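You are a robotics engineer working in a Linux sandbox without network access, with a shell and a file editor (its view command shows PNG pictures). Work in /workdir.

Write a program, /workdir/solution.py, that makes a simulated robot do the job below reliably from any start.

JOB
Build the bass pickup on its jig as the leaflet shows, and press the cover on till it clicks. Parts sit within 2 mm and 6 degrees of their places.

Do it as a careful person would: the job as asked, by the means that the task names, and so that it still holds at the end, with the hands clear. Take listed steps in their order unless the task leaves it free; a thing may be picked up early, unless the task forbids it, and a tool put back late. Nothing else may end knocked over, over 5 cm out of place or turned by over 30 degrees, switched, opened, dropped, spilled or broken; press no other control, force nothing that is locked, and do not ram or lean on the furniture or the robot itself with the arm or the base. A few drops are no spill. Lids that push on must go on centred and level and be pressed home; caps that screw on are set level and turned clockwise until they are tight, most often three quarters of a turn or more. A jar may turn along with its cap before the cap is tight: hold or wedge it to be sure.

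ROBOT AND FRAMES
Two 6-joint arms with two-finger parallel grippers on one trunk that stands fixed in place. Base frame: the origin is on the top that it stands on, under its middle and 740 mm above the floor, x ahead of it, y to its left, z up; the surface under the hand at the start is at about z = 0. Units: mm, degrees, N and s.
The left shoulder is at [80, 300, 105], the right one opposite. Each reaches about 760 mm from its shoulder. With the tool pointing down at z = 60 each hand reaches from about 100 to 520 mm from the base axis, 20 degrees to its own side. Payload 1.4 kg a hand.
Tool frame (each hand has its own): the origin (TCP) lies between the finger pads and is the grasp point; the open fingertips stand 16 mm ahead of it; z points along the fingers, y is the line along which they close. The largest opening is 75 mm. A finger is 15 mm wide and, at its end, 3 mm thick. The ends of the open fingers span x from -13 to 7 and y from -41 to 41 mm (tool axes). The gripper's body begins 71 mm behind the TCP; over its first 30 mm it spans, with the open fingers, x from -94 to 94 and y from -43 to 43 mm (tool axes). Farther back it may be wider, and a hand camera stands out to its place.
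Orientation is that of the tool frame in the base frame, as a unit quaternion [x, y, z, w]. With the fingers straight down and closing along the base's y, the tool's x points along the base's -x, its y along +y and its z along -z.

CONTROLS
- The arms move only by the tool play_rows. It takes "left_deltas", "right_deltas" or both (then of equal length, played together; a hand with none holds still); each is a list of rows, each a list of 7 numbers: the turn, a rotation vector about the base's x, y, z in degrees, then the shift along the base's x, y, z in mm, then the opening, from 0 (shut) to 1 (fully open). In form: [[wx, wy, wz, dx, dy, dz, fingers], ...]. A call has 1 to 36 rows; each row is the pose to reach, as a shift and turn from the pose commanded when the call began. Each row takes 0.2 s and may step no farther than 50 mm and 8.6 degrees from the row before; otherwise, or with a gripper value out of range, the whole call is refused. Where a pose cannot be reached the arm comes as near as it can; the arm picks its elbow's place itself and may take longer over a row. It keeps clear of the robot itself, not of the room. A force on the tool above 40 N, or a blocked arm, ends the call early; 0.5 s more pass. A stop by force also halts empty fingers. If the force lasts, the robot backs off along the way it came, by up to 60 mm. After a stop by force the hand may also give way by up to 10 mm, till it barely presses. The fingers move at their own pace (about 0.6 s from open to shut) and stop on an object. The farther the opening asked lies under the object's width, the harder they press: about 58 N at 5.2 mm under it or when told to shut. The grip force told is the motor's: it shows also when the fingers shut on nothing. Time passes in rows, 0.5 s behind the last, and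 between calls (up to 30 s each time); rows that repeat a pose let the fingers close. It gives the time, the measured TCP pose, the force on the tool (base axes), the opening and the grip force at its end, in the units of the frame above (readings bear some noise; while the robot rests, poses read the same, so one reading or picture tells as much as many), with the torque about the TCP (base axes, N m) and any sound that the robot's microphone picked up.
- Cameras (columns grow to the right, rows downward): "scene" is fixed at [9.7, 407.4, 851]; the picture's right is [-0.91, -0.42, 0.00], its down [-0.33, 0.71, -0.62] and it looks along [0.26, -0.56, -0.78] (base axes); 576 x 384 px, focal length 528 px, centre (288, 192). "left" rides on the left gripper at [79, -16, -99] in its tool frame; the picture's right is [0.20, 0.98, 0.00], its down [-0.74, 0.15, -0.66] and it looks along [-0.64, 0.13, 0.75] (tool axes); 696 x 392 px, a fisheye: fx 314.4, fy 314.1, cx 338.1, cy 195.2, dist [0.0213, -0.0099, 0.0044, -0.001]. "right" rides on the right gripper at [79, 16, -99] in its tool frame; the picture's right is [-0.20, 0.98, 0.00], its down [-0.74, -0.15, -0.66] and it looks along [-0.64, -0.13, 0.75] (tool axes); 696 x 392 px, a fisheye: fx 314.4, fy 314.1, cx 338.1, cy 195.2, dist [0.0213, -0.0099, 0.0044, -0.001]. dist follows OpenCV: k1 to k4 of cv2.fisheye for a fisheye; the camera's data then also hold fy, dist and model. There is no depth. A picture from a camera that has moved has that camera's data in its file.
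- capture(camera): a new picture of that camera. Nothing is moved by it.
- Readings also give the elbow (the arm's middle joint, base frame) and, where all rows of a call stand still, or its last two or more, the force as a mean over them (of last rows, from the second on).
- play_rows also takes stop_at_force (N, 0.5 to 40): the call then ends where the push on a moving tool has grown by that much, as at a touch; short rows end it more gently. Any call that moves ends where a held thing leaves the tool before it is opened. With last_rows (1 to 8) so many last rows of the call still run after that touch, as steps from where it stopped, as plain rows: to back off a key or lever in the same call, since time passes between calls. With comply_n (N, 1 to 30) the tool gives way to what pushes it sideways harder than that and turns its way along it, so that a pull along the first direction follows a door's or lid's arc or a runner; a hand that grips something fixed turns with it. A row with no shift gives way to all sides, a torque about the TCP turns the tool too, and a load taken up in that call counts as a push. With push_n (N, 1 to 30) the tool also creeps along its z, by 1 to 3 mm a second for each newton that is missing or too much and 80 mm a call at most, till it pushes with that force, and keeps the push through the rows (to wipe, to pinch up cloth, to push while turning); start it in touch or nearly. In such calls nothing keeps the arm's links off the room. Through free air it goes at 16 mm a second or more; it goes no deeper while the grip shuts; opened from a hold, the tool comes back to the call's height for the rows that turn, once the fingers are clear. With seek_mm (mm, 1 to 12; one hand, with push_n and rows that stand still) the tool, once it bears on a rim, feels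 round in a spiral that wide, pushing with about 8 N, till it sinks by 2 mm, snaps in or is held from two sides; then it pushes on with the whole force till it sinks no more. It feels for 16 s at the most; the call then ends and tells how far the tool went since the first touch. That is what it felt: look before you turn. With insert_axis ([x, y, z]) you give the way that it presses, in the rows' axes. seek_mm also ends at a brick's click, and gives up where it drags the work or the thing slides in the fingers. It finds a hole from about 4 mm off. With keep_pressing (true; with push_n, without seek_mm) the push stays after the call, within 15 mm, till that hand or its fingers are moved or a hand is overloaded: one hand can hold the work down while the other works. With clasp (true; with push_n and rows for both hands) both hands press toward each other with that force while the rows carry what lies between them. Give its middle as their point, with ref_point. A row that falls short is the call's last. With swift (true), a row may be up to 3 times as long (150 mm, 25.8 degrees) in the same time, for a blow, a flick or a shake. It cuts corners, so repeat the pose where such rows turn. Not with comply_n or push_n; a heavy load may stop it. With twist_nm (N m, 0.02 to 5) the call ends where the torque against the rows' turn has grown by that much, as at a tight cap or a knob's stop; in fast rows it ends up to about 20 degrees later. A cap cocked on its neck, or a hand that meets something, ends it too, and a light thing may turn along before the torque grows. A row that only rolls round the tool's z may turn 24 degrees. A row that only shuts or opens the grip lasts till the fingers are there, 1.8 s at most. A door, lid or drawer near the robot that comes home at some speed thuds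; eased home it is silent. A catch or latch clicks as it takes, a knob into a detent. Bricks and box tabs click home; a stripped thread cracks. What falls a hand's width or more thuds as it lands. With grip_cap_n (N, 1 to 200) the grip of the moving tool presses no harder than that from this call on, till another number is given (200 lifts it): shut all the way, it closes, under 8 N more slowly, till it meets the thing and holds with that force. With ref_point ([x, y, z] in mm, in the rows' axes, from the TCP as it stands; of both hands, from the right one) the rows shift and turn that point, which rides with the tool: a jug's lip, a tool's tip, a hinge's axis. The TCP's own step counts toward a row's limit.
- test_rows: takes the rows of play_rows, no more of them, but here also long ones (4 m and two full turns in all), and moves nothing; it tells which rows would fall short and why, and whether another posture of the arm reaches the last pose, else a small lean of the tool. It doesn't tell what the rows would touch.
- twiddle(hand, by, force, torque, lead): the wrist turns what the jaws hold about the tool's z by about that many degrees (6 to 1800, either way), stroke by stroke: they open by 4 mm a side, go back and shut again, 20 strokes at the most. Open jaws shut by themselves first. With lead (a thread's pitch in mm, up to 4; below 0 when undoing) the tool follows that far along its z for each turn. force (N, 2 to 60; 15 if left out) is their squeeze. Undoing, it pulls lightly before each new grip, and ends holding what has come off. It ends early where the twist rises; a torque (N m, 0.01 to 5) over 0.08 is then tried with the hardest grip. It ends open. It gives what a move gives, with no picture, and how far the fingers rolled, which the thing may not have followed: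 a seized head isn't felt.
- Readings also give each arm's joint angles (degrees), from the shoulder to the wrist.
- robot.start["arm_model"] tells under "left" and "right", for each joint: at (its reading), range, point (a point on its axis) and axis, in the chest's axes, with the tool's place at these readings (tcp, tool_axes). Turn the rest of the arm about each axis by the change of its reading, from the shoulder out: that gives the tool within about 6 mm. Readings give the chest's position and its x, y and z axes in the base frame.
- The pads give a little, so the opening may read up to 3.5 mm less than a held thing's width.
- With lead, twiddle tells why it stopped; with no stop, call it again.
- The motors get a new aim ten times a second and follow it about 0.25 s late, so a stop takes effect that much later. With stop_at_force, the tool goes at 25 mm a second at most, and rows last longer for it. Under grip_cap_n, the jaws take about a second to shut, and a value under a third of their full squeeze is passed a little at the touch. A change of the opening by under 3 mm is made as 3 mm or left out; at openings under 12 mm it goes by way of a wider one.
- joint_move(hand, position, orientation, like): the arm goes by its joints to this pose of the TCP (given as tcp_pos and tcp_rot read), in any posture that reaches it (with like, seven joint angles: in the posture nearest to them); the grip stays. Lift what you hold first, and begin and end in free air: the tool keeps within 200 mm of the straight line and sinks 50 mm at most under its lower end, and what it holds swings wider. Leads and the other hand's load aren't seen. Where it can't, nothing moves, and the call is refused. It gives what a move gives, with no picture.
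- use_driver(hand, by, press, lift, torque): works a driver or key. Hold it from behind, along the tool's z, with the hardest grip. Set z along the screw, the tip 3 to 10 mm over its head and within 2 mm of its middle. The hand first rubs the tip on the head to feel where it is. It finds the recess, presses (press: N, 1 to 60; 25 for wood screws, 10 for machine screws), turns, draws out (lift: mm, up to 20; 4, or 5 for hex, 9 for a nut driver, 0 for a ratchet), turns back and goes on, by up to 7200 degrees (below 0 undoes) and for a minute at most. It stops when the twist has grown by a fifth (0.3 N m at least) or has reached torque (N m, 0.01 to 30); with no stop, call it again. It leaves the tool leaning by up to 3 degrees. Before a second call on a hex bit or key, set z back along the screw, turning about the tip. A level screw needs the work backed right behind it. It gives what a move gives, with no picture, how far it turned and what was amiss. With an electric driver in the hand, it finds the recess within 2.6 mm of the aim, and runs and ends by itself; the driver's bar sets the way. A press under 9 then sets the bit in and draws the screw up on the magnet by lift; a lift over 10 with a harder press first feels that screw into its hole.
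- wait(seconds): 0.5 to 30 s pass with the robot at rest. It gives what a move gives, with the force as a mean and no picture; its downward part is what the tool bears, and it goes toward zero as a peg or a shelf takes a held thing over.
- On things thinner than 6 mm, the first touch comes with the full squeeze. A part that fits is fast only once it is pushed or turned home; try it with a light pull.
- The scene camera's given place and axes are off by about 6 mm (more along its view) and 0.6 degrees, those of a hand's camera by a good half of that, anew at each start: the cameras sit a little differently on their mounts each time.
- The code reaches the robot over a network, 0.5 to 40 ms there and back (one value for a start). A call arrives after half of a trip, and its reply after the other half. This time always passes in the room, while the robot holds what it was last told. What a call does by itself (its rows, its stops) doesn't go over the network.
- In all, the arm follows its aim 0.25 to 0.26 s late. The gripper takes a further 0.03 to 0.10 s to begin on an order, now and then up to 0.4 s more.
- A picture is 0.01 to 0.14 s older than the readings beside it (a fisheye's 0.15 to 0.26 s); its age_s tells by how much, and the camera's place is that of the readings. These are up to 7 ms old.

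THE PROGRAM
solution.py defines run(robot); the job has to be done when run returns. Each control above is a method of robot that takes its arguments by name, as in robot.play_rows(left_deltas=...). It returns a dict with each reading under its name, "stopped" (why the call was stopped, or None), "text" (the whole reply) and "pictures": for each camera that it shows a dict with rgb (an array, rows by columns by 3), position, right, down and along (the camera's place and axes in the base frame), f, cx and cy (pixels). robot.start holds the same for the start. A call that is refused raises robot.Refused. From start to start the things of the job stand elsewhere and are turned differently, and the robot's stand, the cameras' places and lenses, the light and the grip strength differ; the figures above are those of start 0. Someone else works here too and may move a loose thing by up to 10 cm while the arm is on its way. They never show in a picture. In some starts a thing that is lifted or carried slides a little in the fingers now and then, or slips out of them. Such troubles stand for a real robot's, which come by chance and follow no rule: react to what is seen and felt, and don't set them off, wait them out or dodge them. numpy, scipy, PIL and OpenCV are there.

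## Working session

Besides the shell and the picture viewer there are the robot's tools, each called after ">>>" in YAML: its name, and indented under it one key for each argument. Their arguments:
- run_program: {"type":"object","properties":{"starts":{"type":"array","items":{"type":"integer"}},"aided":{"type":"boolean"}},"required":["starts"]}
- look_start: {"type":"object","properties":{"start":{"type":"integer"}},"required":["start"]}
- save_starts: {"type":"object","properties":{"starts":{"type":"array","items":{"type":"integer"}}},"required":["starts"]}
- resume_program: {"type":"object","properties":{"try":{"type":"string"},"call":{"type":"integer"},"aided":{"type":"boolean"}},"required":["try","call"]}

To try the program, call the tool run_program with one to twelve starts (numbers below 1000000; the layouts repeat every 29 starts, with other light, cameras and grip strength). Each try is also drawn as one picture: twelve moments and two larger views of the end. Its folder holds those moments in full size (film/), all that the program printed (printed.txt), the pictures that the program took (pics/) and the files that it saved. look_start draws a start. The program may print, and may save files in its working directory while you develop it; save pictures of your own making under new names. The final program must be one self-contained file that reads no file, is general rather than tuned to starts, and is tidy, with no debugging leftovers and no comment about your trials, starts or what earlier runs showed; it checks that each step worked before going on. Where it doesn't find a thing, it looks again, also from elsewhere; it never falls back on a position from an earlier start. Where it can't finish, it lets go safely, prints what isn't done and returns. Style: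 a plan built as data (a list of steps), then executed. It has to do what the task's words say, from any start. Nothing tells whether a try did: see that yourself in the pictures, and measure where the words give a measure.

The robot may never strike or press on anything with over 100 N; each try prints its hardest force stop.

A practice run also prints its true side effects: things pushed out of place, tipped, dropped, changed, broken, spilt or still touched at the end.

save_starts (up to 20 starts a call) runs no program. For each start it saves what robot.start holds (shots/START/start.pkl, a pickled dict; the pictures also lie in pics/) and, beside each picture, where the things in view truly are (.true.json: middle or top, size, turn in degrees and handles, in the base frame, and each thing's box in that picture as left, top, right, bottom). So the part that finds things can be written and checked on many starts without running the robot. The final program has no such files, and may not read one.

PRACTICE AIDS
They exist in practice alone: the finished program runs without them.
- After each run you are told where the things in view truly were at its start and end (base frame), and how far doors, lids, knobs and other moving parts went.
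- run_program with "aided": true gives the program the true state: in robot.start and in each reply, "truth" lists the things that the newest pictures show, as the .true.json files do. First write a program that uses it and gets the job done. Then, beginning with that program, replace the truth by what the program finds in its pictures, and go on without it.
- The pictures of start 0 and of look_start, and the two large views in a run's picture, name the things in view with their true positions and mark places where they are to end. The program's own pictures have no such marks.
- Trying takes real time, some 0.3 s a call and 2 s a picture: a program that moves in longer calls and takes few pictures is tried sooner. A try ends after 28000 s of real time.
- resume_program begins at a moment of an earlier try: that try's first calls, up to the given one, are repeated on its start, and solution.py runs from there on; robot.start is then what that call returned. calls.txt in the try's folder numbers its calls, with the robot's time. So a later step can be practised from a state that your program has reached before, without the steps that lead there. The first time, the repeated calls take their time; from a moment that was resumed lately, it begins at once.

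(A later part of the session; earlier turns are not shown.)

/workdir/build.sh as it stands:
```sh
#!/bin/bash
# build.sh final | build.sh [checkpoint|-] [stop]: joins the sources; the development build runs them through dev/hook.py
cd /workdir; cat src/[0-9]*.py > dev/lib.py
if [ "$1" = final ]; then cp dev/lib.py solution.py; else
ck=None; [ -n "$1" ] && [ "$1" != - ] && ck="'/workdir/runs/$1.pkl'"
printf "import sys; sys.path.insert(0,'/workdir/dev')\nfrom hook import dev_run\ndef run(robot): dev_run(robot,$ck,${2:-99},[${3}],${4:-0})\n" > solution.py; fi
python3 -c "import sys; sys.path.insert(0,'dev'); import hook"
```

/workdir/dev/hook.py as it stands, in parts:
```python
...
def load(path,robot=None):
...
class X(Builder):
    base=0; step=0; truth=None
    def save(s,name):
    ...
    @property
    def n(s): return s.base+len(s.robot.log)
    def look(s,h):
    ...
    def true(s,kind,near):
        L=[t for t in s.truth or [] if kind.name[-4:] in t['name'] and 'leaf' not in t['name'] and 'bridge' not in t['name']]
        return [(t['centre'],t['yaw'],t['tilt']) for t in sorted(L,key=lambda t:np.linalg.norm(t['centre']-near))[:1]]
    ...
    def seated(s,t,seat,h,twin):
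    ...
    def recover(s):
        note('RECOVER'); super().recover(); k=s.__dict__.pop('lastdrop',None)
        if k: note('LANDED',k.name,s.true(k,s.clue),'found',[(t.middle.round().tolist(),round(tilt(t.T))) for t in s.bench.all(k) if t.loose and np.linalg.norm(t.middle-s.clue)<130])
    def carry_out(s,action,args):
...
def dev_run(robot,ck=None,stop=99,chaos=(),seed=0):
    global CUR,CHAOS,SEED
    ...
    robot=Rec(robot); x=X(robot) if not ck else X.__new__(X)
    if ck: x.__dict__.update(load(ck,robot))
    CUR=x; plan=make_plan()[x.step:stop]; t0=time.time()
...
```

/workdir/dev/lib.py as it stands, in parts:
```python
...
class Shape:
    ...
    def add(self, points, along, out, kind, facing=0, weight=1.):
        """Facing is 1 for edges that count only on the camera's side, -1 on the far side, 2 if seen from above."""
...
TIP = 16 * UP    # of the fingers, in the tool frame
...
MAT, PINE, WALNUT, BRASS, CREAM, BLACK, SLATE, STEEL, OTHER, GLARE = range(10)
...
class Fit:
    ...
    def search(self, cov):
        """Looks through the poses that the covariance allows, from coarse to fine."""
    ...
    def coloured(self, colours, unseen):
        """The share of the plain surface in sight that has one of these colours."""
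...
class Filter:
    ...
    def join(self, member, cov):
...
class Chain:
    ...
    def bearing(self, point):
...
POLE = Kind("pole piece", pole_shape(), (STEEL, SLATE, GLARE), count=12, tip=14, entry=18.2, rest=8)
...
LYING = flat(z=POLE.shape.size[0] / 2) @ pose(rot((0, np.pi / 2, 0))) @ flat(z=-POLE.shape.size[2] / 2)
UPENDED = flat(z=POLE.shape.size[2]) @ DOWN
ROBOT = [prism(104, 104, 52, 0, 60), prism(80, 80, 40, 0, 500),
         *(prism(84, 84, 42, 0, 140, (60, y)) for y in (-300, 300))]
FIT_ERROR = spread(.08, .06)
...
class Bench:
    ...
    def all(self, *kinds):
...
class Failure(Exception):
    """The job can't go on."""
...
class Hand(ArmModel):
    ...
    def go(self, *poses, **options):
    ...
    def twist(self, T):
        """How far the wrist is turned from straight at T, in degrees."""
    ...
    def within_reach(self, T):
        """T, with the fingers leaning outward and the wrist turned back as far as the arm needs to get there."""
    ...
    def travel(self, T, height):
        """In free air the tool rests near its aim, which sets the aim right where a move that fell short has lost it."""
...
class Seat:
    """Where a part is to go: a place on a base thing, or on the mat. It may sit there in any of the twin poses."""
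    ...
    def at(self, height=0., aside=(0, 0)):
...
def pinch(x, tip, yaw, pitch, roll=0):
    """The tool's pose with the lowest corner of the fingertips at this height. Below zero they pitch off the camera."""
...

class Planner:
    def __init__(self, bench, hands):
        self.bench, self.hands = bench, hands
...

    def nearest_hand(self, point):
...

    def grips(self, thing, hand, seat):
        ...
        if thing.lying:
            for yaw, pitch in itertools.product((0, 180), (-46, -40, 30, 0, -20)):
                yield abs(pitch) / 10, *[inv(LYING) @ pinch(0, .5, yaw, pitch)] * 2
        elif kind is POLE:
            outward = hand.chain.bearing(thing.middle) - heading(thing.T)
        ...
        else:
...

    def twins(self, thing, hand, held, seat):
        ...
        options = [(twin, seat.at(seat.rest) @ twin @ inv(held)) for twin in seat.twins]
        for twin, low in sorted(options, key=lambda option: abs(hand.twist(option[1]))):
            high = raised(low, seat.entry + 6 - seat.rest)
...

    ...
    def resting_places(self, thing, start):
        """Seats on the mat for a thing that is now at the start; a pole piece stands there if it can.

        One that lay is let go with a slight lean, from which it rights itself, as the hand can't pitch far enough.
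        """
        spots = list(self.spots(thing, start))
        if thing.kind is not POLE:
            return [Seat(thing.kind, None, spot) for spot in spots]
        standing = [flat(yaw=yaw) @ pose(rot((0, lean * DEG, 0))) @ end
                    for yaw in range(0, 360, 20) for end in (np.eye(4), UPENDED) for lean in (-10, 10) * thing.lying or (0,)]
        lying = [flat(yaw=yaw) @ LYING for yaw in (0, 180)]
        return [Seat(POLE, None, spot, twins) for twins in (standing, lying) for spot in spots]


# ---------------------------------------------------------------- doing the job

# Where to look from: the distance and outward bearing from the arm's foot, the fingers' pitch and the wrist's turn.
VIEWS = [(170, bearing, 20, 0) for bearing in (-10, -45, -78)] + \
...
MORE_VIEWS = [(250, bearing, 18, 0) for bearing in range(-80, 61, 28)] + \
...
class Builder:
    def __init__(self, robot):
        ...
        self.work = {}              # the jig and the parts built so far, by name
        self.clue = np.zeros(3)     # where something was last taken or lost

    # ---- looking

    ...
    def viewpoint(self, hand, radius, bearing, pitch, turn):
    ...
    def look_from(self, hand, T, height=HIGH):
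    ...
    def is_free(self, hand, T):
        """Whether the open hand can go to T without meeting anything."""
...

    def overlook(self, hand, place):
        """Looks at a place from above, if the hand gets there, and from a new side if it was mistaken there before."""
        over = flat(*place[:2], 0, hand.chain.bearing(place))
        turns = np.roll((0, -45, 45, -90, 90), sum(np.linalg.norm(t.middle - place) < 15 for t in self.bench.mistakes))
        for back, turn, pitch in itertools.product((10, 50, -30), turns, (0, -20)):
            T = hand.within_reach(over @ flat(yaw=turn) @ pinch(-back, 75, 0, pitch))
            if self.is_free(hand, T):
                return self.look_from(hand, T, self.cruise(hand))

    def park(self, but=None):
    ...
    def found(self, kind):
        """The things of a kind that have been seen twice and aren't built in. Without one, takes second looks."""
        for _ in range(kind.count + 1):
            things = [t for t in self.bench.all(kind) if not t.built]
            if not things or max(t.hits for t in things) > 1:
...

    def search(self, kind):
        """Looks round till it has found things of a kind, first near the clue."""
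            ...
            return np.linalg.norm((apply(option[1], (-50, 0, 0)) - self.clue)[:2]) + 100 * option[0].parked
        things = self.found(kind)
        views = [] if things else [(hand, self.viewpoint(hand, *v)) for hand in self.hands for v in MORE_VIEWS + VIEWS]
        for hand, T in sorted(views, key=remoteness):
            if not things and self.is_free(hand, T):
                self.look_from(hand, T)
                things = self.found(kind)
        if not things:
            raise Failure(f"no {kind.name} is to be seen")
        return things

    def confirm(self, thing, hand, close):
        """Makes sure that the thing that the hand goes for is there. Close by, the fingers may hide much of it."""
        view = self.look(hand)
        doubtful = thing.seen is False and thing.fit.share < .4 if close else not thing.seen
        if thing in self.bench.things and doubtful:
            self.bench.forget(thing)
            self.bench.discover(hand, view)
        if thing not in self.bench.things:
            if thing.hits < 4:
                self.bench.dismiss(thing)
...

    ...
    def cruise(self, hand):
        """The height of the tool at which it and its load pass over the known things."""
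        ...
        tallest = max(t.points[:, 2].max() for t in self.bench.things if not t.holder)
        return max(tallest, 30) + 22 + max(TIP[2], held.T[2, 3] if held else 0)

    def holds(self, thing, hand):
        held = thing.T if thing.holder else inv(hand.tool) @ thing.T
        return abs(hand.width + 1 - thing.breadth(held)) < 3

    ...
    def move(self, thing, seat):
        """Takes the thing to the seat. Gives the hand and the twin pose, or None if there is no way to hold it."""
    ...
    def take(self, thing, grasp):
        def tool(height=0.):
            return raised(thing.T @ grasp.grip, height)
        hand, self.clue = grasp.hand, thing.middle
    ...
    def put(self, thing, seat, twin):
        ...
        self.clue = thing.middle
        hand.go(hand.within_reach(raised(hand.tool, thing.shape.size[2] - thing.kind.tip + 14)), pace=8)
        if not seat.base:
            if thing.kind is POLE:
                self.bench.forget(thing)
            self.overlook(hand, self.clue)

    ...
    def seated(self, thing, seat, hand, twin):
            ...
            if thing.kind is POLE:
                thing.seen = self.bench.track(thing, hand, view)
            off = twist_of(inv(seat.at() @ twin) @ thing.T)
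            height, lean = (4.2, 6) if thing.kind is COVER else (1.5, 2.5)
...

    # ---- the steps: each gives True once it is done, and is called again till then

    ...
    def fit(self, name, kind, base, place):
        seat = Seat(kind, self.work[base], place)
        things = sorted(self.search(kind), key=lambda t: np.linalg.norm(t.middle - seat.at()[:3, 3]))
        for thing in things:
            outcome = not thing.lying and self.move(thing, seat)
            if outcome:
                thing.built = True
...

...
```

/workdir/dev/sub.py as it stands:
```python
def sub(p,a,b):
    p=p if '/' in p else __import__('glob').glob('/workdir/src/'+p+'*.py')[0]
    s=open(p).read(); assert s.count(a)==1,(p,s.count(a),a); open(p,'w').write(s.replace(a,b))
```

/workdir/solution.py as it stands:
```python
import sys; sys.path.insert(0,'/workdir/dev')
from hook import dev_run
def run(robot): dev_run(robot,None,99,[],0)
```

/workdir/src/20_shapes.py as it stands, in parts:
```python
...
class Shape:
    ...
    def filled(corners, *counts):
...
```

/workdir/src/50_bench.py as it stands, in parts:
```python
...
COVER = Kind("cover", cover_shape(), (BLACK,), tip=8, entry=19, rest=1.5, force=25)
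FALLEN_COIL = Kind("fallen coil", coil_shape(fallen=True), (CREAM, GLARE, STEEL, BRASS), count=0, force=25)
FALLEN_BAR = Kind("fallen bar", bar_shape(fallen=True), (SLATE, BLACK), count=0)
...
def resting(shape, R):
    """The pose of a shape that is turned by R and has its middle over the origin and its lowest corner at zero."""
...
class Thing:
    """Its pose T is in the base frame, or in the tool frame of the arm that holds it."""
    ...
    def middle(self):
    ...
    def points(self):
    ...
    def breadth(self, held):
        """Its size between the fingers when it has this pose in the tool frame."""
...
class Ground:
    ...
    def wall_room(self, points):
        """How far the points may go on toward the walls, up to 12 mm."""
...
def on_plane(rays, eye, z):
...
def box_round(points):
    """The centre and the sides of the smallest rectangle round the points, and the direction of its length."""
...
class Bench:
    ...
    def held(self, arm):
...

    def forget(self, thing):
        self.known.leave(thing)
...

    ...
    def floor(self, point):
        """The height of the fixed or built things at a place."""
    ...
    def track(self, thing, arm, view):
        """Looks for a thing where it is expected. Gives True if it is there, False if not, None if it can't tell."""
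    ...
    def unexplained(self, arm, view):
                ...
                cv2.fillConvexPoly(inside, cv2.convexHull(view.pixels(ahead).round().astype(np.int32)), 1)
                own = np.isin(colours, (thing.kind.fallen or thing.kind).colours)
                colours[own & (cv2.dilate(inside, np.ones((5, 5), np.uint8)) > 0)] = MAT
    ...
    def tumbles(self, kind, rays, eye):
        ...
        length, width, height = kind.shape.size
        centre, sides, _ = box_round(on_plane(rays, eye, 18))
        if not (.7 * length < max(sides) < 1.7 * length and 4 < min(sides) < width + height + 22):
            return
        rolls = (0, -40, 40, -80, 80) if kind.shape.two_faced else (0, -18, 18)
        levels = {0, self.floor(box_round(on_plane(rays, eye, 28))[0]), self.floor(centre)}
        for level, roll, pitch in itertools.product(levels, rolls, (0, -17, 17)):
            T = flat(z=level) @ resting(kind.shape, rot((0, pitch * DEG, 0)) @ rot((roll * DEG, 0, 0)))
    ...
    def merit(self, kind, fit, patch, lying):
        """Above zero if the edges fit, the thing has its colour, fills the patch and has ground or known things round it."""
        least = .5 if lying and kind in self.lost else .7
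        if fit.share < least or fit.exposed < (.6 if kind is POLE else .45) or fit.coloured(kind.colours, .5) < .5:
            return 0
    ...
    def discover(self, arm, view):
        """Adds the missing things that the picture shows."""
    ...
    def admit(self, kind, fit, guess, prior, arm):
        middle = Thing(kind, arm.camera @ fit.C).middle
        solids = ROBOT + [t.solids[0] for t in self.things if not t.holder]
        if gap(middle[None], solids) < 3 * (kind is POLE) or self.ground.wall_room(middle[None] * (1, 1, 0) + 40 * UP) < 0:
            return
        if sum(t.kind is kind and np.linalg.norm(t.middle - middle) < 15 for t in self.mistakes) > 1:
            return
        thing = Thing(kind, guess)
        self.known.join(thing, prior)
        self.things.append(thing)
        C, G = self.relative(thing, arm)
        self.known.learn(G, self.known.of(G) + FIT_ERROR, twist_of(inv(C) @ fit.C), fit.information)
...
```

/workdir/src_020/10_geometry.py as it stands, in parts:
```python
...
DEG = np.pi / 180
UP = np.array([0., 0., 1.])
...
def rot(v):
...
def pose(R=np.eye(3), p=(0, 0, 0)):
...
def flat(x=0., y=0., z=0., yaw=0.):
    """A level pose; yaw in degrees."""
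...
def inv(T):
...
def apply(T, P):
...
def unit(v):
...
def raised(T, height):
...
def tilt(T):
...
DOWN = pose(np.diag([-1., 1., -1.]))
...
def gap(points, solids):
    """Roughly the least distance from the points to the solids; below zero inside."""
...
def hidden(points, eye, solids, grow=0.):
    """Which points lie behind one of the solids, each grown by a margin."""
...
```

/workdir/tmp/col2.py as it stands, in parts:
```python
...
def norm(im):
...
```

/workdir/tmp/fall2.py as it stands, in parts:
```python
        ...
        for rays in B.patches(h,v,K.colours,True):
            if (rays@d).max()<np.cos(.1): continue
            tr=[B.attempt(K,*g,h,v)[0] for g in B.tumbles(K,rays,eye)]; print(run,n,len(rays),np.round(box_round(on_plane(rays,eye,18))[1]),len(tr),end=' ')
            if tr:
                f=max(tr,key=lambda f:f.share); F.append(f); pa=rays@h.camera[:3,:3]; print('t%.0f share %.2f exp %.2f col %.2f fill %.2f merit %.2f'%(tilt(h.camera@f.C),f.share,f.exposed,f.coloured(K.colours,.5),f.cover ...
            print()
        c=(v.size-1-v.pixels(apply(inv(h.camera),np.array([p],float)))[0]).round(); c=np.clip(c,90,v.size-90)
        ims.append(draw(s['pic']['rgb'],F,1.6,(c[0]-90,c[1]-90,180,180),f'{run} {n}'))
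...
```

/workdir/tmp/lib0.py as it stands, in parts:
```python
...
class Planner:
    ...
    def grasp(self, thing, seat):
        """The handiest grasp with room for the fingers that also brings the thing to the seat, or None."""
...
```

View /workdir/tmp/a.png

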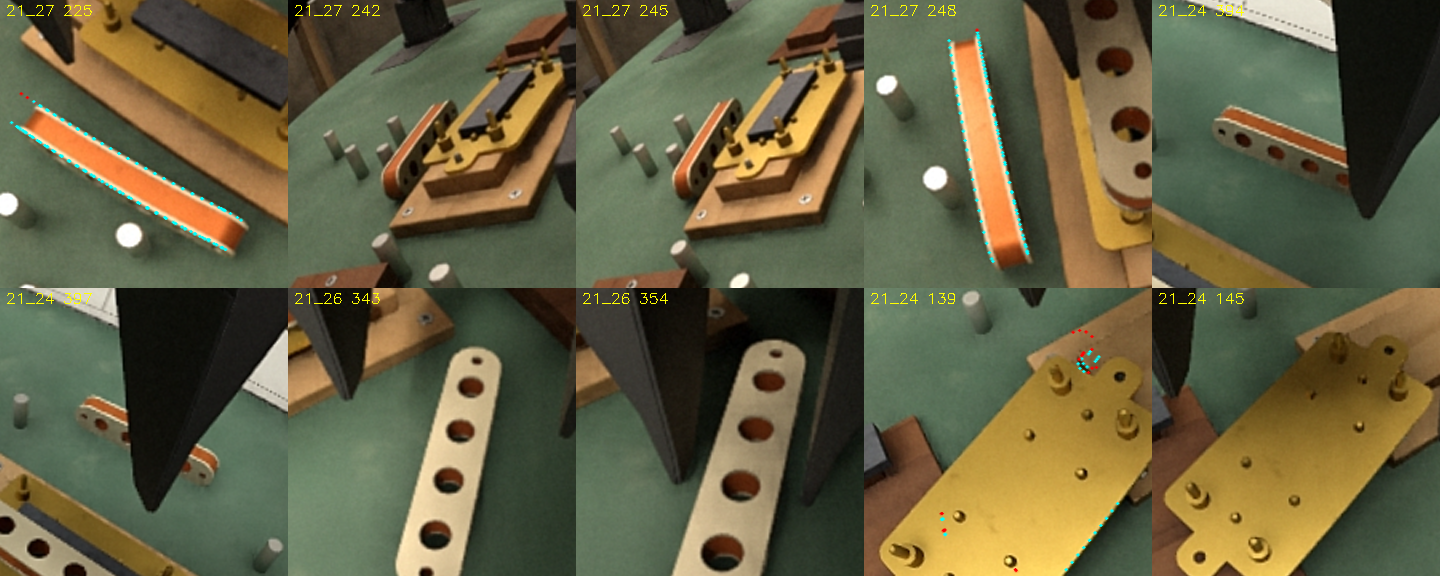

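```bash
cd /workdir && python3 - <<'E'
import sys; sys.path.insert(0,'dev')
from sub import sub
sub('50',"(CREAM, GLARE, STEEL, BRASS), count=0","(CREAM, GLARE, STEEL, BRASS, *BROWN), count=0")
sub('50',"own = np.isin(colours, (thing.kind.fallen or thing.kind).colours)","own = np.isin(colours, (thing.kind.fallen or thing.kind).colours + BROWN)")
sub('30',"CUES = ","BROWN = (PINE, WALNUT, OTHER)\nCUES = ")
sub('50','''        centre, sides, _ = box_round(on_plane(rays, eye, 18))
''','''        points = on_plane(rays, eye, 18)
        _, sides, _ = box_round(points)
''')
sub('50','''        levels = {0, self.floor(box_round(on_plane(rays, eye, 28))[0]), self.floor(centre)}
        for level, roll, pitch in itertools.product(levels, rolls, (0, -17, 17)):''','''        highest = max(map(self.floor, points[::len(points) // 12]))
        for level, roll, pitch in itertools.product(np.arange(0, highest + 3, 10), rolls, (0, -17, 17)):''')
sub('50','''        least = .5 if lying and kind in self.lost else .7
''','''        least = .5 if lying and kind in self.lost else .8 if kind.shape.two_faced else .7
''')
sub('50','''        middle = Thing(kind, arm.camera @ fit.C).middle
        solids = ROBOT + [t.solids[0] for t in self.things if not t.holder]
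        if gap(middle[None], solids) < 3 * (kind is POLE) or self.ground.wall_room(middle[None] * (1, 1, 0) + 40 * UP) < 0:
            return
''','''        middle = Thing(kind, arm.camera @ fit.C).middle
        solids = ROBOT + [t.solids[0] for t in self.things if not t.holder]
        behind_wall = self.ground.wall_room(middle[None] * (1, 1, 0) + 40 * UP) < 0
        if behind_wall or gap(middle[None], solids) < 3 * (kind is POLE) or middle[2] < 0 and kind.shape.two_faced:
            return
''')
# ---- planner and builder
sub('70','''class Planner:
''','''def backed(T, height):
    """The tool's pose T, moved up between the planes of its pads."""
    return pose(p=height * unit(UP - T[2, 1] * T[:3, 1])) @ T


class Planner:
''')
sub('70','''            for yaw, pitch in itertools.product((0, 180), (-46, -40, 30, 0, -20)):
                yield abs(pitch) / 10, *[inv(LYING) @ pinch(0, .5, yaw, pitch)] * 2
''','''            for yaw, pitch, x in itertools.product((0, 180), (-46, -40, 40, 30, 15, 0, -20), (0, -6, 6)):
                yield abs(pitch) / 10 + abs(x), *[inv(LYING) @ pinch(x, .5, yaw, pitch)] * 2
            for yaw, pitch in itertools.product((90, -90), (0, -20, 20, -35)):
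                yield 20 + abs(pitch), *[inv(LYING) @ pinch(0, .5, yaw, pitch)] * 2
        elif thing.fallen:
            for roll in range(0, 360, 15):
                frame = pose(rot((roll * DEG, 0, 0)), UP * height / 2)
                lean, depth = tilt(thing.T @ frame), np.abs(frame[:3, 2]) @ thing.shape.size / 2 - 1.5
                for yaw, pitch, x, tip in itertools.product((0, 180), (0, -20, 15), (0, -20, 20), (-depth, 0) * (lean < 40)):
                    cost = abs((roll + 45) % 90 - 45) + .7 * lean + abs(pitch) + abs(x) + 10 * (tip == 0)
                    yield cost, *[frame @ pinch(x, tip, yaw, pitch)] * 2
''')
sub('70',"key=lambda option: abs(hand.twist(option[1]))):","key=lambda option: abs(hand.twist(option[1])) + 3 * tilt(option[1] @ DOWN)):")
sub('70','''        """Seats on the mat for a thing that is now at the start; a pole piece stands there if it can.

        One that lay is let go with a slight lean, from which it rights itself, as the hand can't pitch far enough.
        """
        spots = list(self.spots(thing, start))
        if thing.kind is not POLE:
            return [Seat(thing.kind, None, spot) for spot in spots]
        standing = [flat(yaw=yaw) @ pose(rot((0, lean * DEG, 0))) @ end
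                    for yaw in range(0, 360, 20) for end in (np.eye(4), UPENDED) for lean in (-10, 10) * thing.lying or (0,)]
''','''        """Seats on the mat for a thing that is now at the start; a pole piece stands there if it can.

        Where the hand can't turn a thing upright, it lets go of it at a lean from which it rights itself.
        """
        spots = list(self.spots(thing, start))
        if thing.fallen:
            steepest = np.arctan2(*thing.shape.size[1:]) - 13 * DEG
            turns = itertools.product((0, np.pi), (0, np.pi), (0, -steepest, steepest))
            twins = [resting(thing.shape, rot(UP * yaw) @ rot((face + roll, 0, 0))) for yaw, face, roll in turns]
            return [Seat(thing.kind, None, spot, twins) for spot in spots]
        if thing.kind is not POLE:
            return [Seat(thing.kind, None, spot) for spot in spots]
        turns = itertools.product(range(0, 360, 20), (-10, 10) if thing.lying else (0,), (np.eye(4), UPENDED))
        standing = [flat(yaw=yaw) @ pose(rot((0, lean * DEG, 0))) @ end for yaw, lean, end in turns]
''')
sub('70','''    def overlook(self, hand, place):
        """Looks at a place from above, if the hand gets there, and from a new side if it was mistaken there before."""
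        over = flat(*place[:2], 0, hand.chain.bearing(place))
        turns = np.roll((0, -45, 45, -90, 90), sum(np.linalg.norm(t.middle - place) < 15 for t in self.bench.mistakes))
        for back, turn, pitch in itertools.product((10, 50, -30), turns, (0, -20)):
            T = hand.within_reach(over @ flat(yaw=turn) @ pinch(-back, 75, 0, pitch))
            if self.is_free(hand, T):
                return self.look_from(hand, T, self.cruise(hand))
''','''    def overlook(self, hand, place, side=0):
        """Looks at a place from above, if the hand gets there: from a side that shows it and hasn't misled before."""
        over = flat(*place[:2], 0, hand.chain.bearing(place))
        side += sum(np.linalg.norm(t.middle - place) < 15 for t in self.bench.mistakes)
        views = itertools.product((10, 50, -30), np.roll((0, -45, 45, -90, 90), side), (0, -20))
        poses = [over @ flat(yaw=turn) @ pinch(-back, 75, 0, pitch) for back, turn, pitch in views]
        solids = [s for t in self.bench.things if not t.holder and gap(place[None], t.solids) > 2 for s in t.solids]
        for T in sorted(poses, key=lambda T: hidden(place[None], (T @ hand.mount)[:3, 3], solids, 4)[0]):
            T = hand.within_reach(T)
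            if self.is_free(hand, T):
                return self.look_from(hand, T, self.cruise(hand))
''')
sub('70',"things = [t for t in self.bench.all(kind) if not t.built]","things = [t for t in self.bench.all(kind, kind.fallen) if not t.built]")
sub('70','''        things = self.found(kind)
        views = [] if things else [(hand, self.viewpoint(hand, *v)) for hand in self.hands for v in MORE_VIEWS + VIEWS]
        for hand, T in sorted(views, key=remoteness):
            if not things and self.is_free(hand, T):
                self.look_from(hand, T)
                things = self.found(kind)
        if not things:
            raise Failure(f"no {kind.name} is to be seen")
        return things
''','''        def looks():
            yield
            if kind not in self.bench.lost and not kind.fixed:
                self.bench.lost.append(kind)
            for side in range(3) if self.clue.any() else ():
                yield self.overlook(self.planner.nearest_hand(self.clue), self.clue, side)
            views = [(hand, self.viewpoint(hand, *view)) for hand in self.hands for view in MORE_VIEWS + VIEWS]
            for hand, T in sorted(views, key=remoteness):
                if self.is_free(hand, T):
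                    yield self.look_from(hand, T)
        for _ in looks():
            if things := self.found(kind):
                return things
        raise Failure(f"no {kind.name} is to be seen")
''')
sub('70','''        view = self.look(hand)
        doubtful =''','''        view = self.look(hand)
        if thing.seen is None and not close:
            hover, opening = hand.tool, hand.opening
            self.overlook(hand, thing.middle, side=1)
            hand.opening, view = opening, None
            hand.travel(hover, self.cruise(hand))
        doubtful =''')
sub('70','''            self.bench.forget(thing)
            self.bench.discover(hand, view)
''','''            self.bench.forget(thing)
            if view:
                self.bench.discover(hand, view)
''')
sub('70',"max(TIP[2], held.T[2, 3] if held else 0)","max(TIP[2], held.points[:, 2].max() if held else 0, held.T[2, 3] if held else 0)")
sub('70',"        return abs(hand.width + 1 - thing.breadth(held)) < 3","        return hand.width > 2 if thing.fallen else abs(hand.width + 1 - thing.breadth(held)) < 3")
sub('70',"            return raised(thing.T @ grasp.grip, height)","            return backed(thing.T @ grasp.grip, height)")
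sub('70',"hand.go(hand.within_reach(raised(hand.tool, thing.shape.size[2] - thing.kind.tip + 14)), pace=8)","hand.go(hand.within_reach(backed(hand.tool, thing.points[:, 2].max() - apply(hand.tool, TIP)[2] + 14)), pace=8)")
sub('70',"""            if thing.kind is POLE:
                self.bench.forget(thing)
            self.overlook""","""            if thing.kind is POLE or thing.fallen:
                self.bench.forget(thing)
            self.overlook""")
sub('70','''                thing.seen = self.bench.track(thing, hand, view)
''','''                thing.seen = self.bench.track(thing, hand, view) and thing.fit.coloured(POLE.colours + (CREAM,), 0) > .6
''')
sub('70','''    # ---- the steps''','''    def filled(self, seat):
        """Whether a pole piece that slipped from the fingers has dropped into this seat."""
        thing, hand = Thing(POLE, seat.at()), self.planner.nearest_hand(seat.at()[:3, 3])
        thing.built = True
        self.bench.add(thing, FIT_ERROR)
        self.overlook(hand, thing.middle)
        if self.seated(thing, seat, hand, np.eye(4)):
            return True
        self.bench.forget(thing)
        return False

    # ---- the steps''')
sub('50','''    def forget(self, thing):''','''    def add(self, thing, cov):
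        self.known.join(thing, cov)
        self.things.append(thing)

    def forget(self, thing):''')
sub('50','''        self.known.join(thing, prior)
        self.things.append(thing)
        C, G''','''        self.add(thing, prior)
        C, G''')
sub('70','''        things = sorted(self.search(kind), key=lambda t: np.linalg.norm(t.middle - seat.at()[:3, 3]))
        for thing in things:
            outcome = not thing.lying and self.move(thing, seat)
''','''        if kind is POLE and self.slipped_near_work and self.filled(seat):
            return True
        things = sorted(self.search(kind), key=lambda t: np.linalg.norm(t.middle - seat.at()[:3, 3]))
        for thing in things:
            outcome = not (thing.lying or thing.fallen) and self.move(thing, seat)
''')
sub('70','''                    continue
                self.bench.forget(thing)
''','''                    continue
                self.bench.forget(thing)
                near = np.linalg.norm((self.clue - self.work["jig"].middle)[:2]) < 120
                self.slipped_near_work |= thing.kind is POLE and bool(near)
                self.clue = self.clue * (1, 1, 0) + 10 * UP
''')
sub('70','''        self.clue = np.zeros(3)     # where something was last taken or lost
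''','''        self.clue = np.zeros(3)     # where something was last taken or lost
        self.slipped_near_work = False    # whether a pole piece has
''')
sub('dev/hook.py',"    base=0; step=0; truth=None","    base=0; step=0; truth=None; slipped_near_work=False")
sub('dev/hook.py',"    if ck: x.__dict__.update(load(ck,robot))","    if ck:\n        x.__dict__.update(load(ck,robot)); x.bench.__dict__.setdefault('lost',[])\n        for t in x.bench.things+x.bench.mistakes: t.shape=t.kind.shape")
sub('dev/hook.py',"for t in s.bench.all(k) if t.loose","for t in s.bench.all(k,k.fallen) if t.loose")
sub('dev/hook.py',"if kind.name[-4:] in t['name']","if kind.name[-3:] in t['name']")
E
./build.sh; python3 tmp/fall.py 4 | cut -c1-150; python3 --version; grep -n "def hidden" -A16 src/10_geometry.py; grep -n "def gap" -A8 src/10_geometry.py
```

```text
21_12 bar t35:  | Fz+2 t37 s0.88 1s | Fz-2 t36 s0.92 1s | Fz-1 t37 s0.89 1s | Fz+5 t75 s0.90 1s
21_3 bar t91:  | Fz+2 t91 s0.96 1s |  1s | Fz-0 t90 s0.98 1s | Fz+4 t91 s0.97 1s
21_9 bar t25:  | Fz+10 t40 s1.00 2s | Fz+7 t29 s0.90 2s |  1s | Fz+10 t37 s0.89 2s
21_28 bar t4:  | Fz+2 t4 s0.97 1s | Fz+1 t37 s0.93 1s | Fz+2 t5 s0.97 2s | Fz+8 t1 s1.00 1s
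20_12 bar t41:  |  1s | FFALSE[355. 377.  33.]z+24 t31 s0.81 1s |  1s | Fz+8 t24 s0.81 1s
21_24 coil t90:  |  1s |  1s | Fz+4 t80 s0.96 2s | ~ 1s
21_26 coil t90:  | ~ 0s | z-3 t0 s1.00 1s |  1s | FFALSE[282. 172.  33.]z+24 t62 s0.85 1s
21_27 coil t90:  | Fz-1 t98 s0.98 1s | ~FFALSE[ 319. -233.   22.]z+13 t45 s0.87 Fz+10 t88 s0.84 3s | Fz+5 t93 s0.97 3s | ~Fz+1 t95 s0.92 3s
21_12 coil t66:  | Fz+0 t62 s0.99 5s | Fz+0 t118 s0.99 5s | Fz+1 t62 s1.00 5s | FFALSE[251. 139.  32.]z-3 t67 s0.91 Fz+0 t65 s1.00 5s
21_12 cover t8:  | z+1 t8 s0.85 3s | z+0 t8 s0.92 3s |  4s | z+1 t8 s0.89 2s
21_28 cover t13:  | z+0 t13 s0.97 7s | z+0 t13 s0.95 7s |  2s | z+0 t13 s0.97 3s
21_27 cover t20:  | z+0 t20 s0.97 4s |  1s | z-0 t20 s0.98 2s | z-0 t20 s0.94 4s
21_26 base plate t24:  | z-7 t24 s0.86 1s | z-8 t24 s0.90 0s |  0s |  0s
21_24 base plate t5:  |  1s | z-8 t6 s0.94 0s |  0s |  0s
Python 3.13.15
115:def hidden(points, eye, solids, grow=0.):
116-    """Which points lie behind one of the solids, each grown by a margin."""
117-    hit = np.zeros(len(points), bool)
118-    for s in solids:
119-        room = s[:, 3:] + grow - s[:, :3] @ points.T
120-        rate = s[:, :3] @ (eye - points).T
121-        t = room / np.where(np.abs(rate) < 1e-9, 1e-9, rate)
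122-        hit |= np.where(rate < 0, t, 0).max(0) < np.where(rate >= 0, t, 1).min(0)
123-    return hit
110:def gap(points, solids):
111-    """Roughly the least distance from the points to the solids; below zero inside."""
112-    return min((points @ s[:, :3].T - s[:, 3]).max(1).min() for s in solids)
113-
114-
115-def hidden(points, eye, solids, grow=0.):
116-    """Which points lie behind one of the solids, each grown by a margin."""
117-    hit = np.zeros(len(points), bool)
118-    for s in solids:
```

```bash
cd /workdir; wc -l src/*.py; cat build.sh; ls; ls dev tmp | head -80
```

```text
  123 src/10_geometry.py
  208 src/20_shapes.py
  191 src/30_pictures.py
  189 src/40_filter.py
  439 src/50_bench.py
  170 src/60_hand.py
  559 src/70_builder.py
 1879 total
#!/bin/bash
# build.sh final | build.sh [checkpoint|-] [stop]: joins the sources; the development build runs them through dev/hook.py
cd /workdir; cat src/[0-9]*.py > dev/lib.py
if [ "$1" = final ]; then cp dev/lib.py solution.py; else
ck=None; [ -n "$1" ] && [ "$1" != - ] && ck="'/workdir/runs/$1.pkl'"
printf "import sys; sys.path.insert(0,'/workdir/dev')\nfrom hook import dev_run\ndef run(robot): dev_run(robot,$ck,${2:-99},[${3}],${4:-0})\n" > solution.py; fi
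python3 -c "import sys; sys.path.insert(0,'dev'); import hook"
build.sh
dev
pics
runs
shots
solution.py
src
src_020
start0
tmp
dev:
__pycache__
ba.py
ba2.py
crop.py
ex.py
fing.py
geo.py
gm.py
hook.py
hs.py
kin.py
lib.py
logs.py
models.py
mont.py
pd.py
pg.py
pl.py
ps.py
ps2.py
pv.py
pw.py
rep.py
replay.py
sh.py
shp.py
st.py
sub.py
viz.py
xp.py

tmp:
a.png
a.py
aim.py
b.png
b.py
ba3.pkl
c.png
c.py
cams.pkl
col.py
col2.py
d.py
e.py
fall.py
fall2.py
fv.py
h.py
hs.pkl
j4.py
lag.py
lagstat.py
lay.py
lib0.py
m.py
m0.png
m1.png
m2.png
o.py
off.py
q.py
q2.py
q3.py
reach.py
s0.png
src_old
t.py
tr.py
```

```bash
cd /workdir; cat src/10_geometry.py src/20_shapes.py
```

```text
"""Builds the bass pickup on its jig: base plate, bar, two coils, eight poles, cover.

The hand cameras find the parts by colour and fit their outlines to the edges in the pictures. One Kalman filter
holds the parts' poses together with the errors of both arms, so that every picture also calibrates the arm that
took it. Lengths are in mm, poses are 4 x 4 matrices, and a twist is a rotation vector (radians) and a shift.
"""
import contextlib
import itertools
import re
from dataclasses import dataclass

import cv2
import numpy as np
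from scipy.linalg import block_diag
from scipy.spatial import ConvexHull
from scipy.spatial.distance import cdist
from scipy.spatial.transform import Rotation

DEG = np.pi / 180
UP = np.array([0., 0., 1.])


# ---------------------------------------------------------------- geometry

def rot(v):
    return cv2.Rodrigues(np.asarray(v, float).reshape(3))[0]


def rotvec(T):
    return Rotation.from_matrix(T[:3, :3]).as_rotvec()


def pose(R=np.eye(3), p=(0, 0, 0)):
    T = np.eye(4)
    T[:3, :3], T[:3, 3] = R, p
    return T


def flat(x=0., y=0., z=0., yaw=0.):
    """A level pose; yaw in degrees."""
    return pose(rot(UP * yaw * DEG), (x, y, z))


def inv(T):
    return pose(T[:3, :3].T, -T[:3, :3].T @ T[:3, 3])


def apply(T, P):
    return np.asarray(P, float) @ T[:3, :3].T + T[:3, 3]


def step_of(twist):
    return pose(rot(twist[:3]), twist[3:6])


def twist_of(T):
    return np.r_[rotvec(T), T[:3, 3]]


def adjoint(T):
    """Carries a twist from T's frame to the frame that T is given in."""
    R = T[:3, :3]
    return np.block([[R, np.zeros((3, 3))], [np.cross(T[:3, 3], R.T).T, R]])


def unit(v):
    v = np.asarray(v, float)
    return v / (np.linalg.norm(v, axis=-1, keepdims=True) + 1e-12)


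def raised(T, height):
    return flat(z=height) @ T


def heading(T):
    return np.arctan2(T[1, 0], T[0, 0]) / DEG


def tilt(T):
    return np.arccos(np.clip(T[2, 2], -1, 1)) / DEG


def spread(turn, shift):
    """Covariance of a twist from standard deviations in degrees and mm, each one number or three."""
    return np.diag(np.r_[np.ones(3) * turn * DEG, np.ones(3) * shift] ** 2)


DOWN = pose(np.diag([-1., 1., -1.]))


# ---------------------------------------------------------------- convex solids: rows of plane normals and offsets

def prism(lx, ly, r, z0, z1, centre=(0, 0)):
    a = np.arange(16) * np.pi / 8 if r else np.arange(4) * np.pi / 2
    n = np.c_[np.cos(a), np.sin(a), 0 * a]
    d = np.abs(n[:, :2]) @ [lx / 2 - r, ly / 2 - r] + r + n[:, :2] @ centre
    return np.vstack([np.c_[n, d], [0, 0, 1, z1], [0, 0, -1, -z0]])


def hull(corners):
    planes = np.unique(ConvexHull(corners).equations.round(3), axis=0)
    return planes * [1, 1, 1, -1]


def moved(solids, T):
    normals = [s[:, :3] @ T[:3, :3].T for s in solids]
    return [np.c_[n, s[:, 3] + n @ T[:3, 3]] for n, s in zip(normals, solids)]


def gap(points, solids):
    """Roughly the least distance from the points to the solids; below zero inside."""
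    return min((points @ s[:, :3].T - s[:, 3]).max(1).min() for s in solids)


def hidden(points, eye, solids, grow=0.):
    """Which points lie behind one of the solids, each grown by a margin."""
    hit = np.zeros(len(points), bool)
    for s in solids:
        room = s[:, 3:] + grow - s[:, :3] @ points.T
        rate = s[:, :3] @ (eye - points).T
        t = room / np.where(np.abs(rate) < 1e-9, 1e-9, rate)
        hit |= np.where(rate < 0, t, 0).max(0) < np.where(rate >= 0, t, 1).min(0)
    return hit


# ---------------------------------------------------------------- shapes: origin under the middle, x along the length

# What is known of an edge: nothing, or its inside is lighter, darker, redder, yellower or of another hue.
ANY, LIGHT, DARK, WARM, YELLOW, HUE = range(6)
CORNERS = [(i, j) for i in (-1, 1) for j in (-1, 1)]


def rounded(lx, ly, r, n, centre=(0, 0)):
    """Points and normals round a rectangle with round corners; n counts them per long side, short side and corner."""
    points, normals = [], []
    for k, signs in enumerate(((1, 1), (-1, 1), (-1, -1), (1, -1))):
        c = np.array([lx / 2 - r, ly / 2 - r]) * signs
        for a in (k + (np.arange(n[2]) + .5) / max(n[2], 1)) * np.pi / 2:
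            normals.append([np.cos(a), np.sin(a)])
            points.append(c + r * np.array(normals[-1]))
        out = np.array([np.cos((k + 1) * np.pi / 2), np.sin((k + 1) * np.pi / 2)])
        end = c * ((-1, 1) if k % 2 == 0 else (1, -1))
        for t in (np.arange(n[k % 2]) + .5) / max(n[k % 2], 1):
            points.append(c + t * (end - c) + r * out)
            normals.append(out)
    return np.array(points) + centre, np.array(normals)


class Shape:
    """The edges that a thing shows, the solids that it fills and some points of its plain surface."""

    def __init__(self, size=(0, 0, 0), two_faced=False):
        self.size, self.two_faced = np.array(size, float), two_faced
        self.edges = np.zeros((0, 12))    # point, direction, outward direction, kind, facing, weight
        self.flanks = np.zeros((0, 6))    # of upright cylinders: x, y, z, radius, kind, weight
        self.solids, self.skin = [], np.zeros((0, 3))

    def add(self, points, along, out, kind, facing=0, weight=1.):
        """Facing is 1 for edges that count only on the camera's side, -1 on the far side, 2 if seen from above."""
        rest = [np.broadcast_to(v, points.shape) for v in (along, out, (kind, facing, weight))]
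        self.edges = np.vstack([self.edges, np.hstack([points, *rest])])

    def level(self, points, normals, z, kind, facing=0, weight=1.):
        out = np.c_[normals, np.zeros(len(points))]
        self.add(np.c_[points, np.full(len(points), z)], np.cross(UP, out), out, kind, facing, weight)

    def block(self, lx, ly, r, z0, z1, n, near, far, foot=None, centre=(0, 0), keep=None):
        points, normals = rounded(lx, ly, r, n, centre)
        if keep:
            points, normals = points[keep(*points.T)], normals[keep(*points.T)]
        for z, kind, facing, weight in ((z1, near, 1, 1), (z1, far, -1, 1), (z0, foot, 1, .5)):
            if kind is not None:
                self.level(points, normals, z, kind, facing, weight)
        self.solids.append(prism(lx, ly, r, z0, z1, centre))

    def ring(self, x, y, z, r, kind, n=3, weight=1.):
        self.level(*rounded(2 * r, 2 * r, r, (0, 0, n), (x, y)), z, kind, 2 * self.two_faced, weight)

    def flank(self, x, y, r, z0, z1, kind, n, weight=1.):
        rows = [(x, y, z, r, kind, weight) for z in z0 + (np.arange(n) + .5) / n * (z1 - z0)]
        self.flanks = np.vstack([self.flanks, rows])

    def pin(self, x, y, r, z0, z1):
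        self.flank(x, y, r, z0, z1, ANY, 3, .5)
        self.solids.append(prism(2 * r, 2 * r, r, z0, z1, (x, y)))

    def paint(self, xs, ys, z):
        self.skin = np.vstack([self.skin, list(itertools.product(xs, ys, [z]))])

    def outline(self, eye):
        """The rows of edges as seen from the eye, and which of them count from there."""
        if self.two_faced and eye[2] < self.size[2] / 2:
            rows, counts = self.outline(eye * (1, 1, -1) + UP * self.size[2])
            rows[:, 2:9:3] = (self.size[2], 0, 0) - rows[:, 2:9:3]
            return rows, counts
        sight, facing = unit(eye - self.edges[:, :3]), self.edges[:, 10]
        side = np.sum(sight * self.edges[:, 6:9], 1)
        counts = np.select([facing == 2, facing == 1], [sight[:, 2] > .35, side > .12], facing * side >= 0)
        f = np.repeat(self.flanks, 2, 0)
        d = eye[:2] - f[:, :2]
        far = np.linalg.norm(d, axis=1)
        a = np.arctan2(d[:, 1], d[:, 0]) + (-1) ** np.arange(len(f)) * np.arccos(np.minimum(f[:, 3] / far, 1))
        out = np.c_[np.cos(a), np.sin(a), 0 * a]
        sides = np.c_[f[:, :3] + out * f[:, 3:4], 0 * out + UP, out, f[:, 4], 0 * a, f[:, 5]]
        return np.vstack([self.edges, sides]), np.r_[counts, far > 5 * f[:, 3]]


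def jig_shape(lx=159.2, ly=79.1, h=8.6, pad_x=127.1, pad_y=40.9, top=19.3, screw_x=71, screw_y=31):
    s = Shape((lx, ly, top))
    s.block(lx, ly, 0, 0, h, (28, 14, 0), LIGHT, WARM)
    s.block(pad_x, pad_y, 0, h, top, (22, 8, 0), LIGHT, None, DARK)
    for i, j in CORNERS:
        s.ring(i * screw_x, j * screw_y, h, 3.3, ANY, 2, .5)
    for i in (-1, 1):
        s.pin(i * 56.5, 0, 1.9, top, 26)
    s.paint(np.linspace(-60, 60, 7), (-32, 32), h)
    s.paint(np.linspace(-45, 45, 5), (-10, 10), top)
    return s


def rack_shape(lx=149.7, ly=63.6, h=16):
    s = Shape((lx, ly, h))
    s.block(lx, ly, 0, 0, h, (24, 10, 0), LIGHT, WARM)
    for x, y in itertools.product((-51, -17, 17, 51), (-18, 18)):
        s.ring(x, y, h, 5.35, DARK, 2)
    s.paint((-68, -34, 0, 34, 68), (-22, -9, 9, 22), h)
    return s


def stand_shape(lx=124.5, ly=99.5, h=4.9, block_x=-27.5, block_lx=35.4, block_ly=75.5, top=16.9):
    s = Shape((lx, ly, h))
    s.block(lx, ly, 0, 0, h, (20, 16, 0), LIGHT, WARM)
    s.block(block_lx, block_ly, 0, h, top, (6, 12, 0), LIGHT, None, DARK, (block_x, 0))
    s.solids.append(prism(12.5, 57, 0, h, 15, (47.5, 0)))
    for i in (-1, 1):
        s.ring(23, i * 43, h, 3.3, ANY, 2)
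    s.paint((-54, 0, 15, 30), (-30, -10, 10, 30), h)
    s.paint((-36, -20), (-25, 0, 25), top)
    return s


def plate_shape(lx=101.8, ly=55.5, r=5.3, h=2.3, ears=127.9, ear_y=15.8, hole_x=56.5, post_x=40.9, post_y=15, seat=9.2):
    s = Shape((ears, ly, h))
    s.block(lx, ly, r, 0, h, (26, 14, 3), LIGHT, YELLOW, keep=lambda x, y: abs(y) > 10)
    s.block(ears, ear_y, 6, 0, h, (40, 1, 3), LIGHT, YELLOW, keep=lambda x, y: abs(x) > 53)
    for i in (-1, 1):
        s.ring(i * hole_x, 0, h, 2.2, DARK, 2)
    for i, j in CORNERS:
        s.block(7.5, 7.5, 3.75, h, seat, (0, 0, 3), LIGHT, None, DARK, (i * post_x, j * post_y))
        s.flank(i * post_x, j * post_y, 3.75, h, seat, DARK, 2, .5)
        s.pin(i * post_x, j * post_y, 1.9, seat, 18)
    s.paint(np.linspace(-30, 30, 5), (-22, -5, 5, 22), h)
    s.paint((-48, 48), (-22, -6, 6, 22), h)
    return s


def bar_shape(fallen=False, lx=69.8, ly=18.7, h=6):
    s = Shape((lx, ly, h), fallen)
    s.block(lx, ly, 0, 0, h, (22, 7, 0), *((ANY, ANY, ANY) if fallen else (LIGHT, ANY, DARK)))
    s.paint(np.linspace(-30, 30, 7), (-5, 0, 5), h / 2 if fallen else h)
    return s


def coil_shape(fallen=False, lx=94.9, ly=19, h=12, inner=9.5, outer=28.5, r=4.95, end=41, end_r=2.1):
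    s = Shape((lx, ly, h), fallen)
    s.block(lx, ly, ly / 2, 0, h, (20, 0, 4), *((ANY, ANY, ANY) if fallen else (LIGHT, LIGHT)))
    for i in (-1, 1):
        s.ring(i * inner, 0, h, r, DARK)
        s.ring(i * outer, 0, h, r, DARK)
        s.ring(i * end, 0, h, end_r, DARK, 2)
    s.paint((-36, -19, 0, 19, 36), (-4, 0, 4), h / 2 if fallen else h)
    return s


def pole_shape(r=4.75, h=22.1, rim=4.05, bevel=.6):
    s = Shape((2 * r, 2 * r, h))
    for radius, z, facing, weight in ((rim, h, 0, 1.15), (r, bevel, 1, .5)):
        s.level(*rounded(2 * radius, 2 * radius, radius, (0, 0, 4)), z, HUE, facing, weight)
    s.solids.append(prism(2 * r, 2 * r, r, 0, h))
    s.flank(0, 0, r, 1, h - 1, HUE, 7, .7)
    s.paint((-1.3, 1.3), (-1.3, 1.3), h - 2)
    return s


def cover_shape(lx=101.9, ly=55.4, r=5.4, h=21.7, inner=9.5, outer=28.5, row=15, hole=5.4):
    s = Shape((lx, ly, h))
    s.block(lx, ly, r, 0, h, (24, 12, 3), ANY, DARK, DARK)
    for x, y in itertools.product((-outer, -inner, inner, outer), (-row, row)):
        s.ring(x, y, h, hole, ANY, 2, .7)
    s.paint((-43, -19, 0, 19, 43), (-22, -4, 4, 22), h)
    return s


def fingers_shape(width):
    """The outline of the open fingers as their camera sees it, in the tool frame."""
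    s = Shape()
    for side in (-1, 1):
        for a, b, out, n in (((-8.2, 0, 13.5), (-57, 2.5, -45), (0, -1, 0), 14),
                             ((7, 0, 16), (-8.2, 0, 13.5), (0, -1, 1), 4),
                             ((7.4, 2.9, 16), (7.6, 7.7, -11.9), (0, 1, 0), 8),
                             ((7.6, 7.7, -11.9), (7.8, 23.5, -50), (0, 1, 0), 12)):
            a, b = (np.add(p, (0, width / 2, 0)) * (1, side, 1) for p in (a, b))
            s.add(np.linspace(a, b, n + 4)[2:-2], unit(b - a), unit(out) * (1, side, 1), DARK)
    return s


OPEN = 75.
TIP = 16 * UP    # of the fingers, in the tool frame
FINGER_SECTIONS = ((16, -7, 3), (-12, -33, 7.7), (-38, -57, 18.5), (-50, -90, 23.5), (-72, -90, 23.5))    # z, heel, thickness
FINGER = [np.array([(x, y, z) for z, heel, thick in pair for x in (heel, 7.6) for y in (0, thick)], float)
          for pair in itertools.pairwise(FINGER_SECTIONS)]
PALM = np.array(list(itertools.product((-90, 15), (-43, 43), (-105, -68))), float)
CAMERA = apply(pose(rot((0, -40 * DEG, 0)), (87, 0, -109)), list(itertools.product((-16, 16), (-33, 33), (-16, 16))))
FINGER_SOLIDS, PALM_SOLID = [hull(c) for c in FINGER], hull(PALM)


def hand_solids(width):
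    """Fingers and palm in the tool frame."""
    return [s for side in (-1, 1)
            for s in moved(FINGER_SOLIDS, pose(np.diag([1., side, 1.]), (0, side * width / 2, 0)))] + [PALM_SOLID]


def hand_points(width):
    """Points all over the hand and its camera in the tool frame."""
    def filled(corners, *counts):
        grid = corners.reshape(2, 2, 2, 3)
        for axis, n in enumerate(counts):
            grid = np.linspace(grid.take(0, axis), grid.take(1, axis), n, axis=axis)
        return grid.reshape(-1, 3)
    finger = np.vstack([filled(c, n, 6, 2) for c, n in zip(FINGER, (8, 4, 3, 2))]) + (0, width / 2, 0)
    return np.vstack([finger, finger * (1, -1, 1), filled(PALM, 5, 5, 2), filled(CAMERA, 3, 4, 3)])
```

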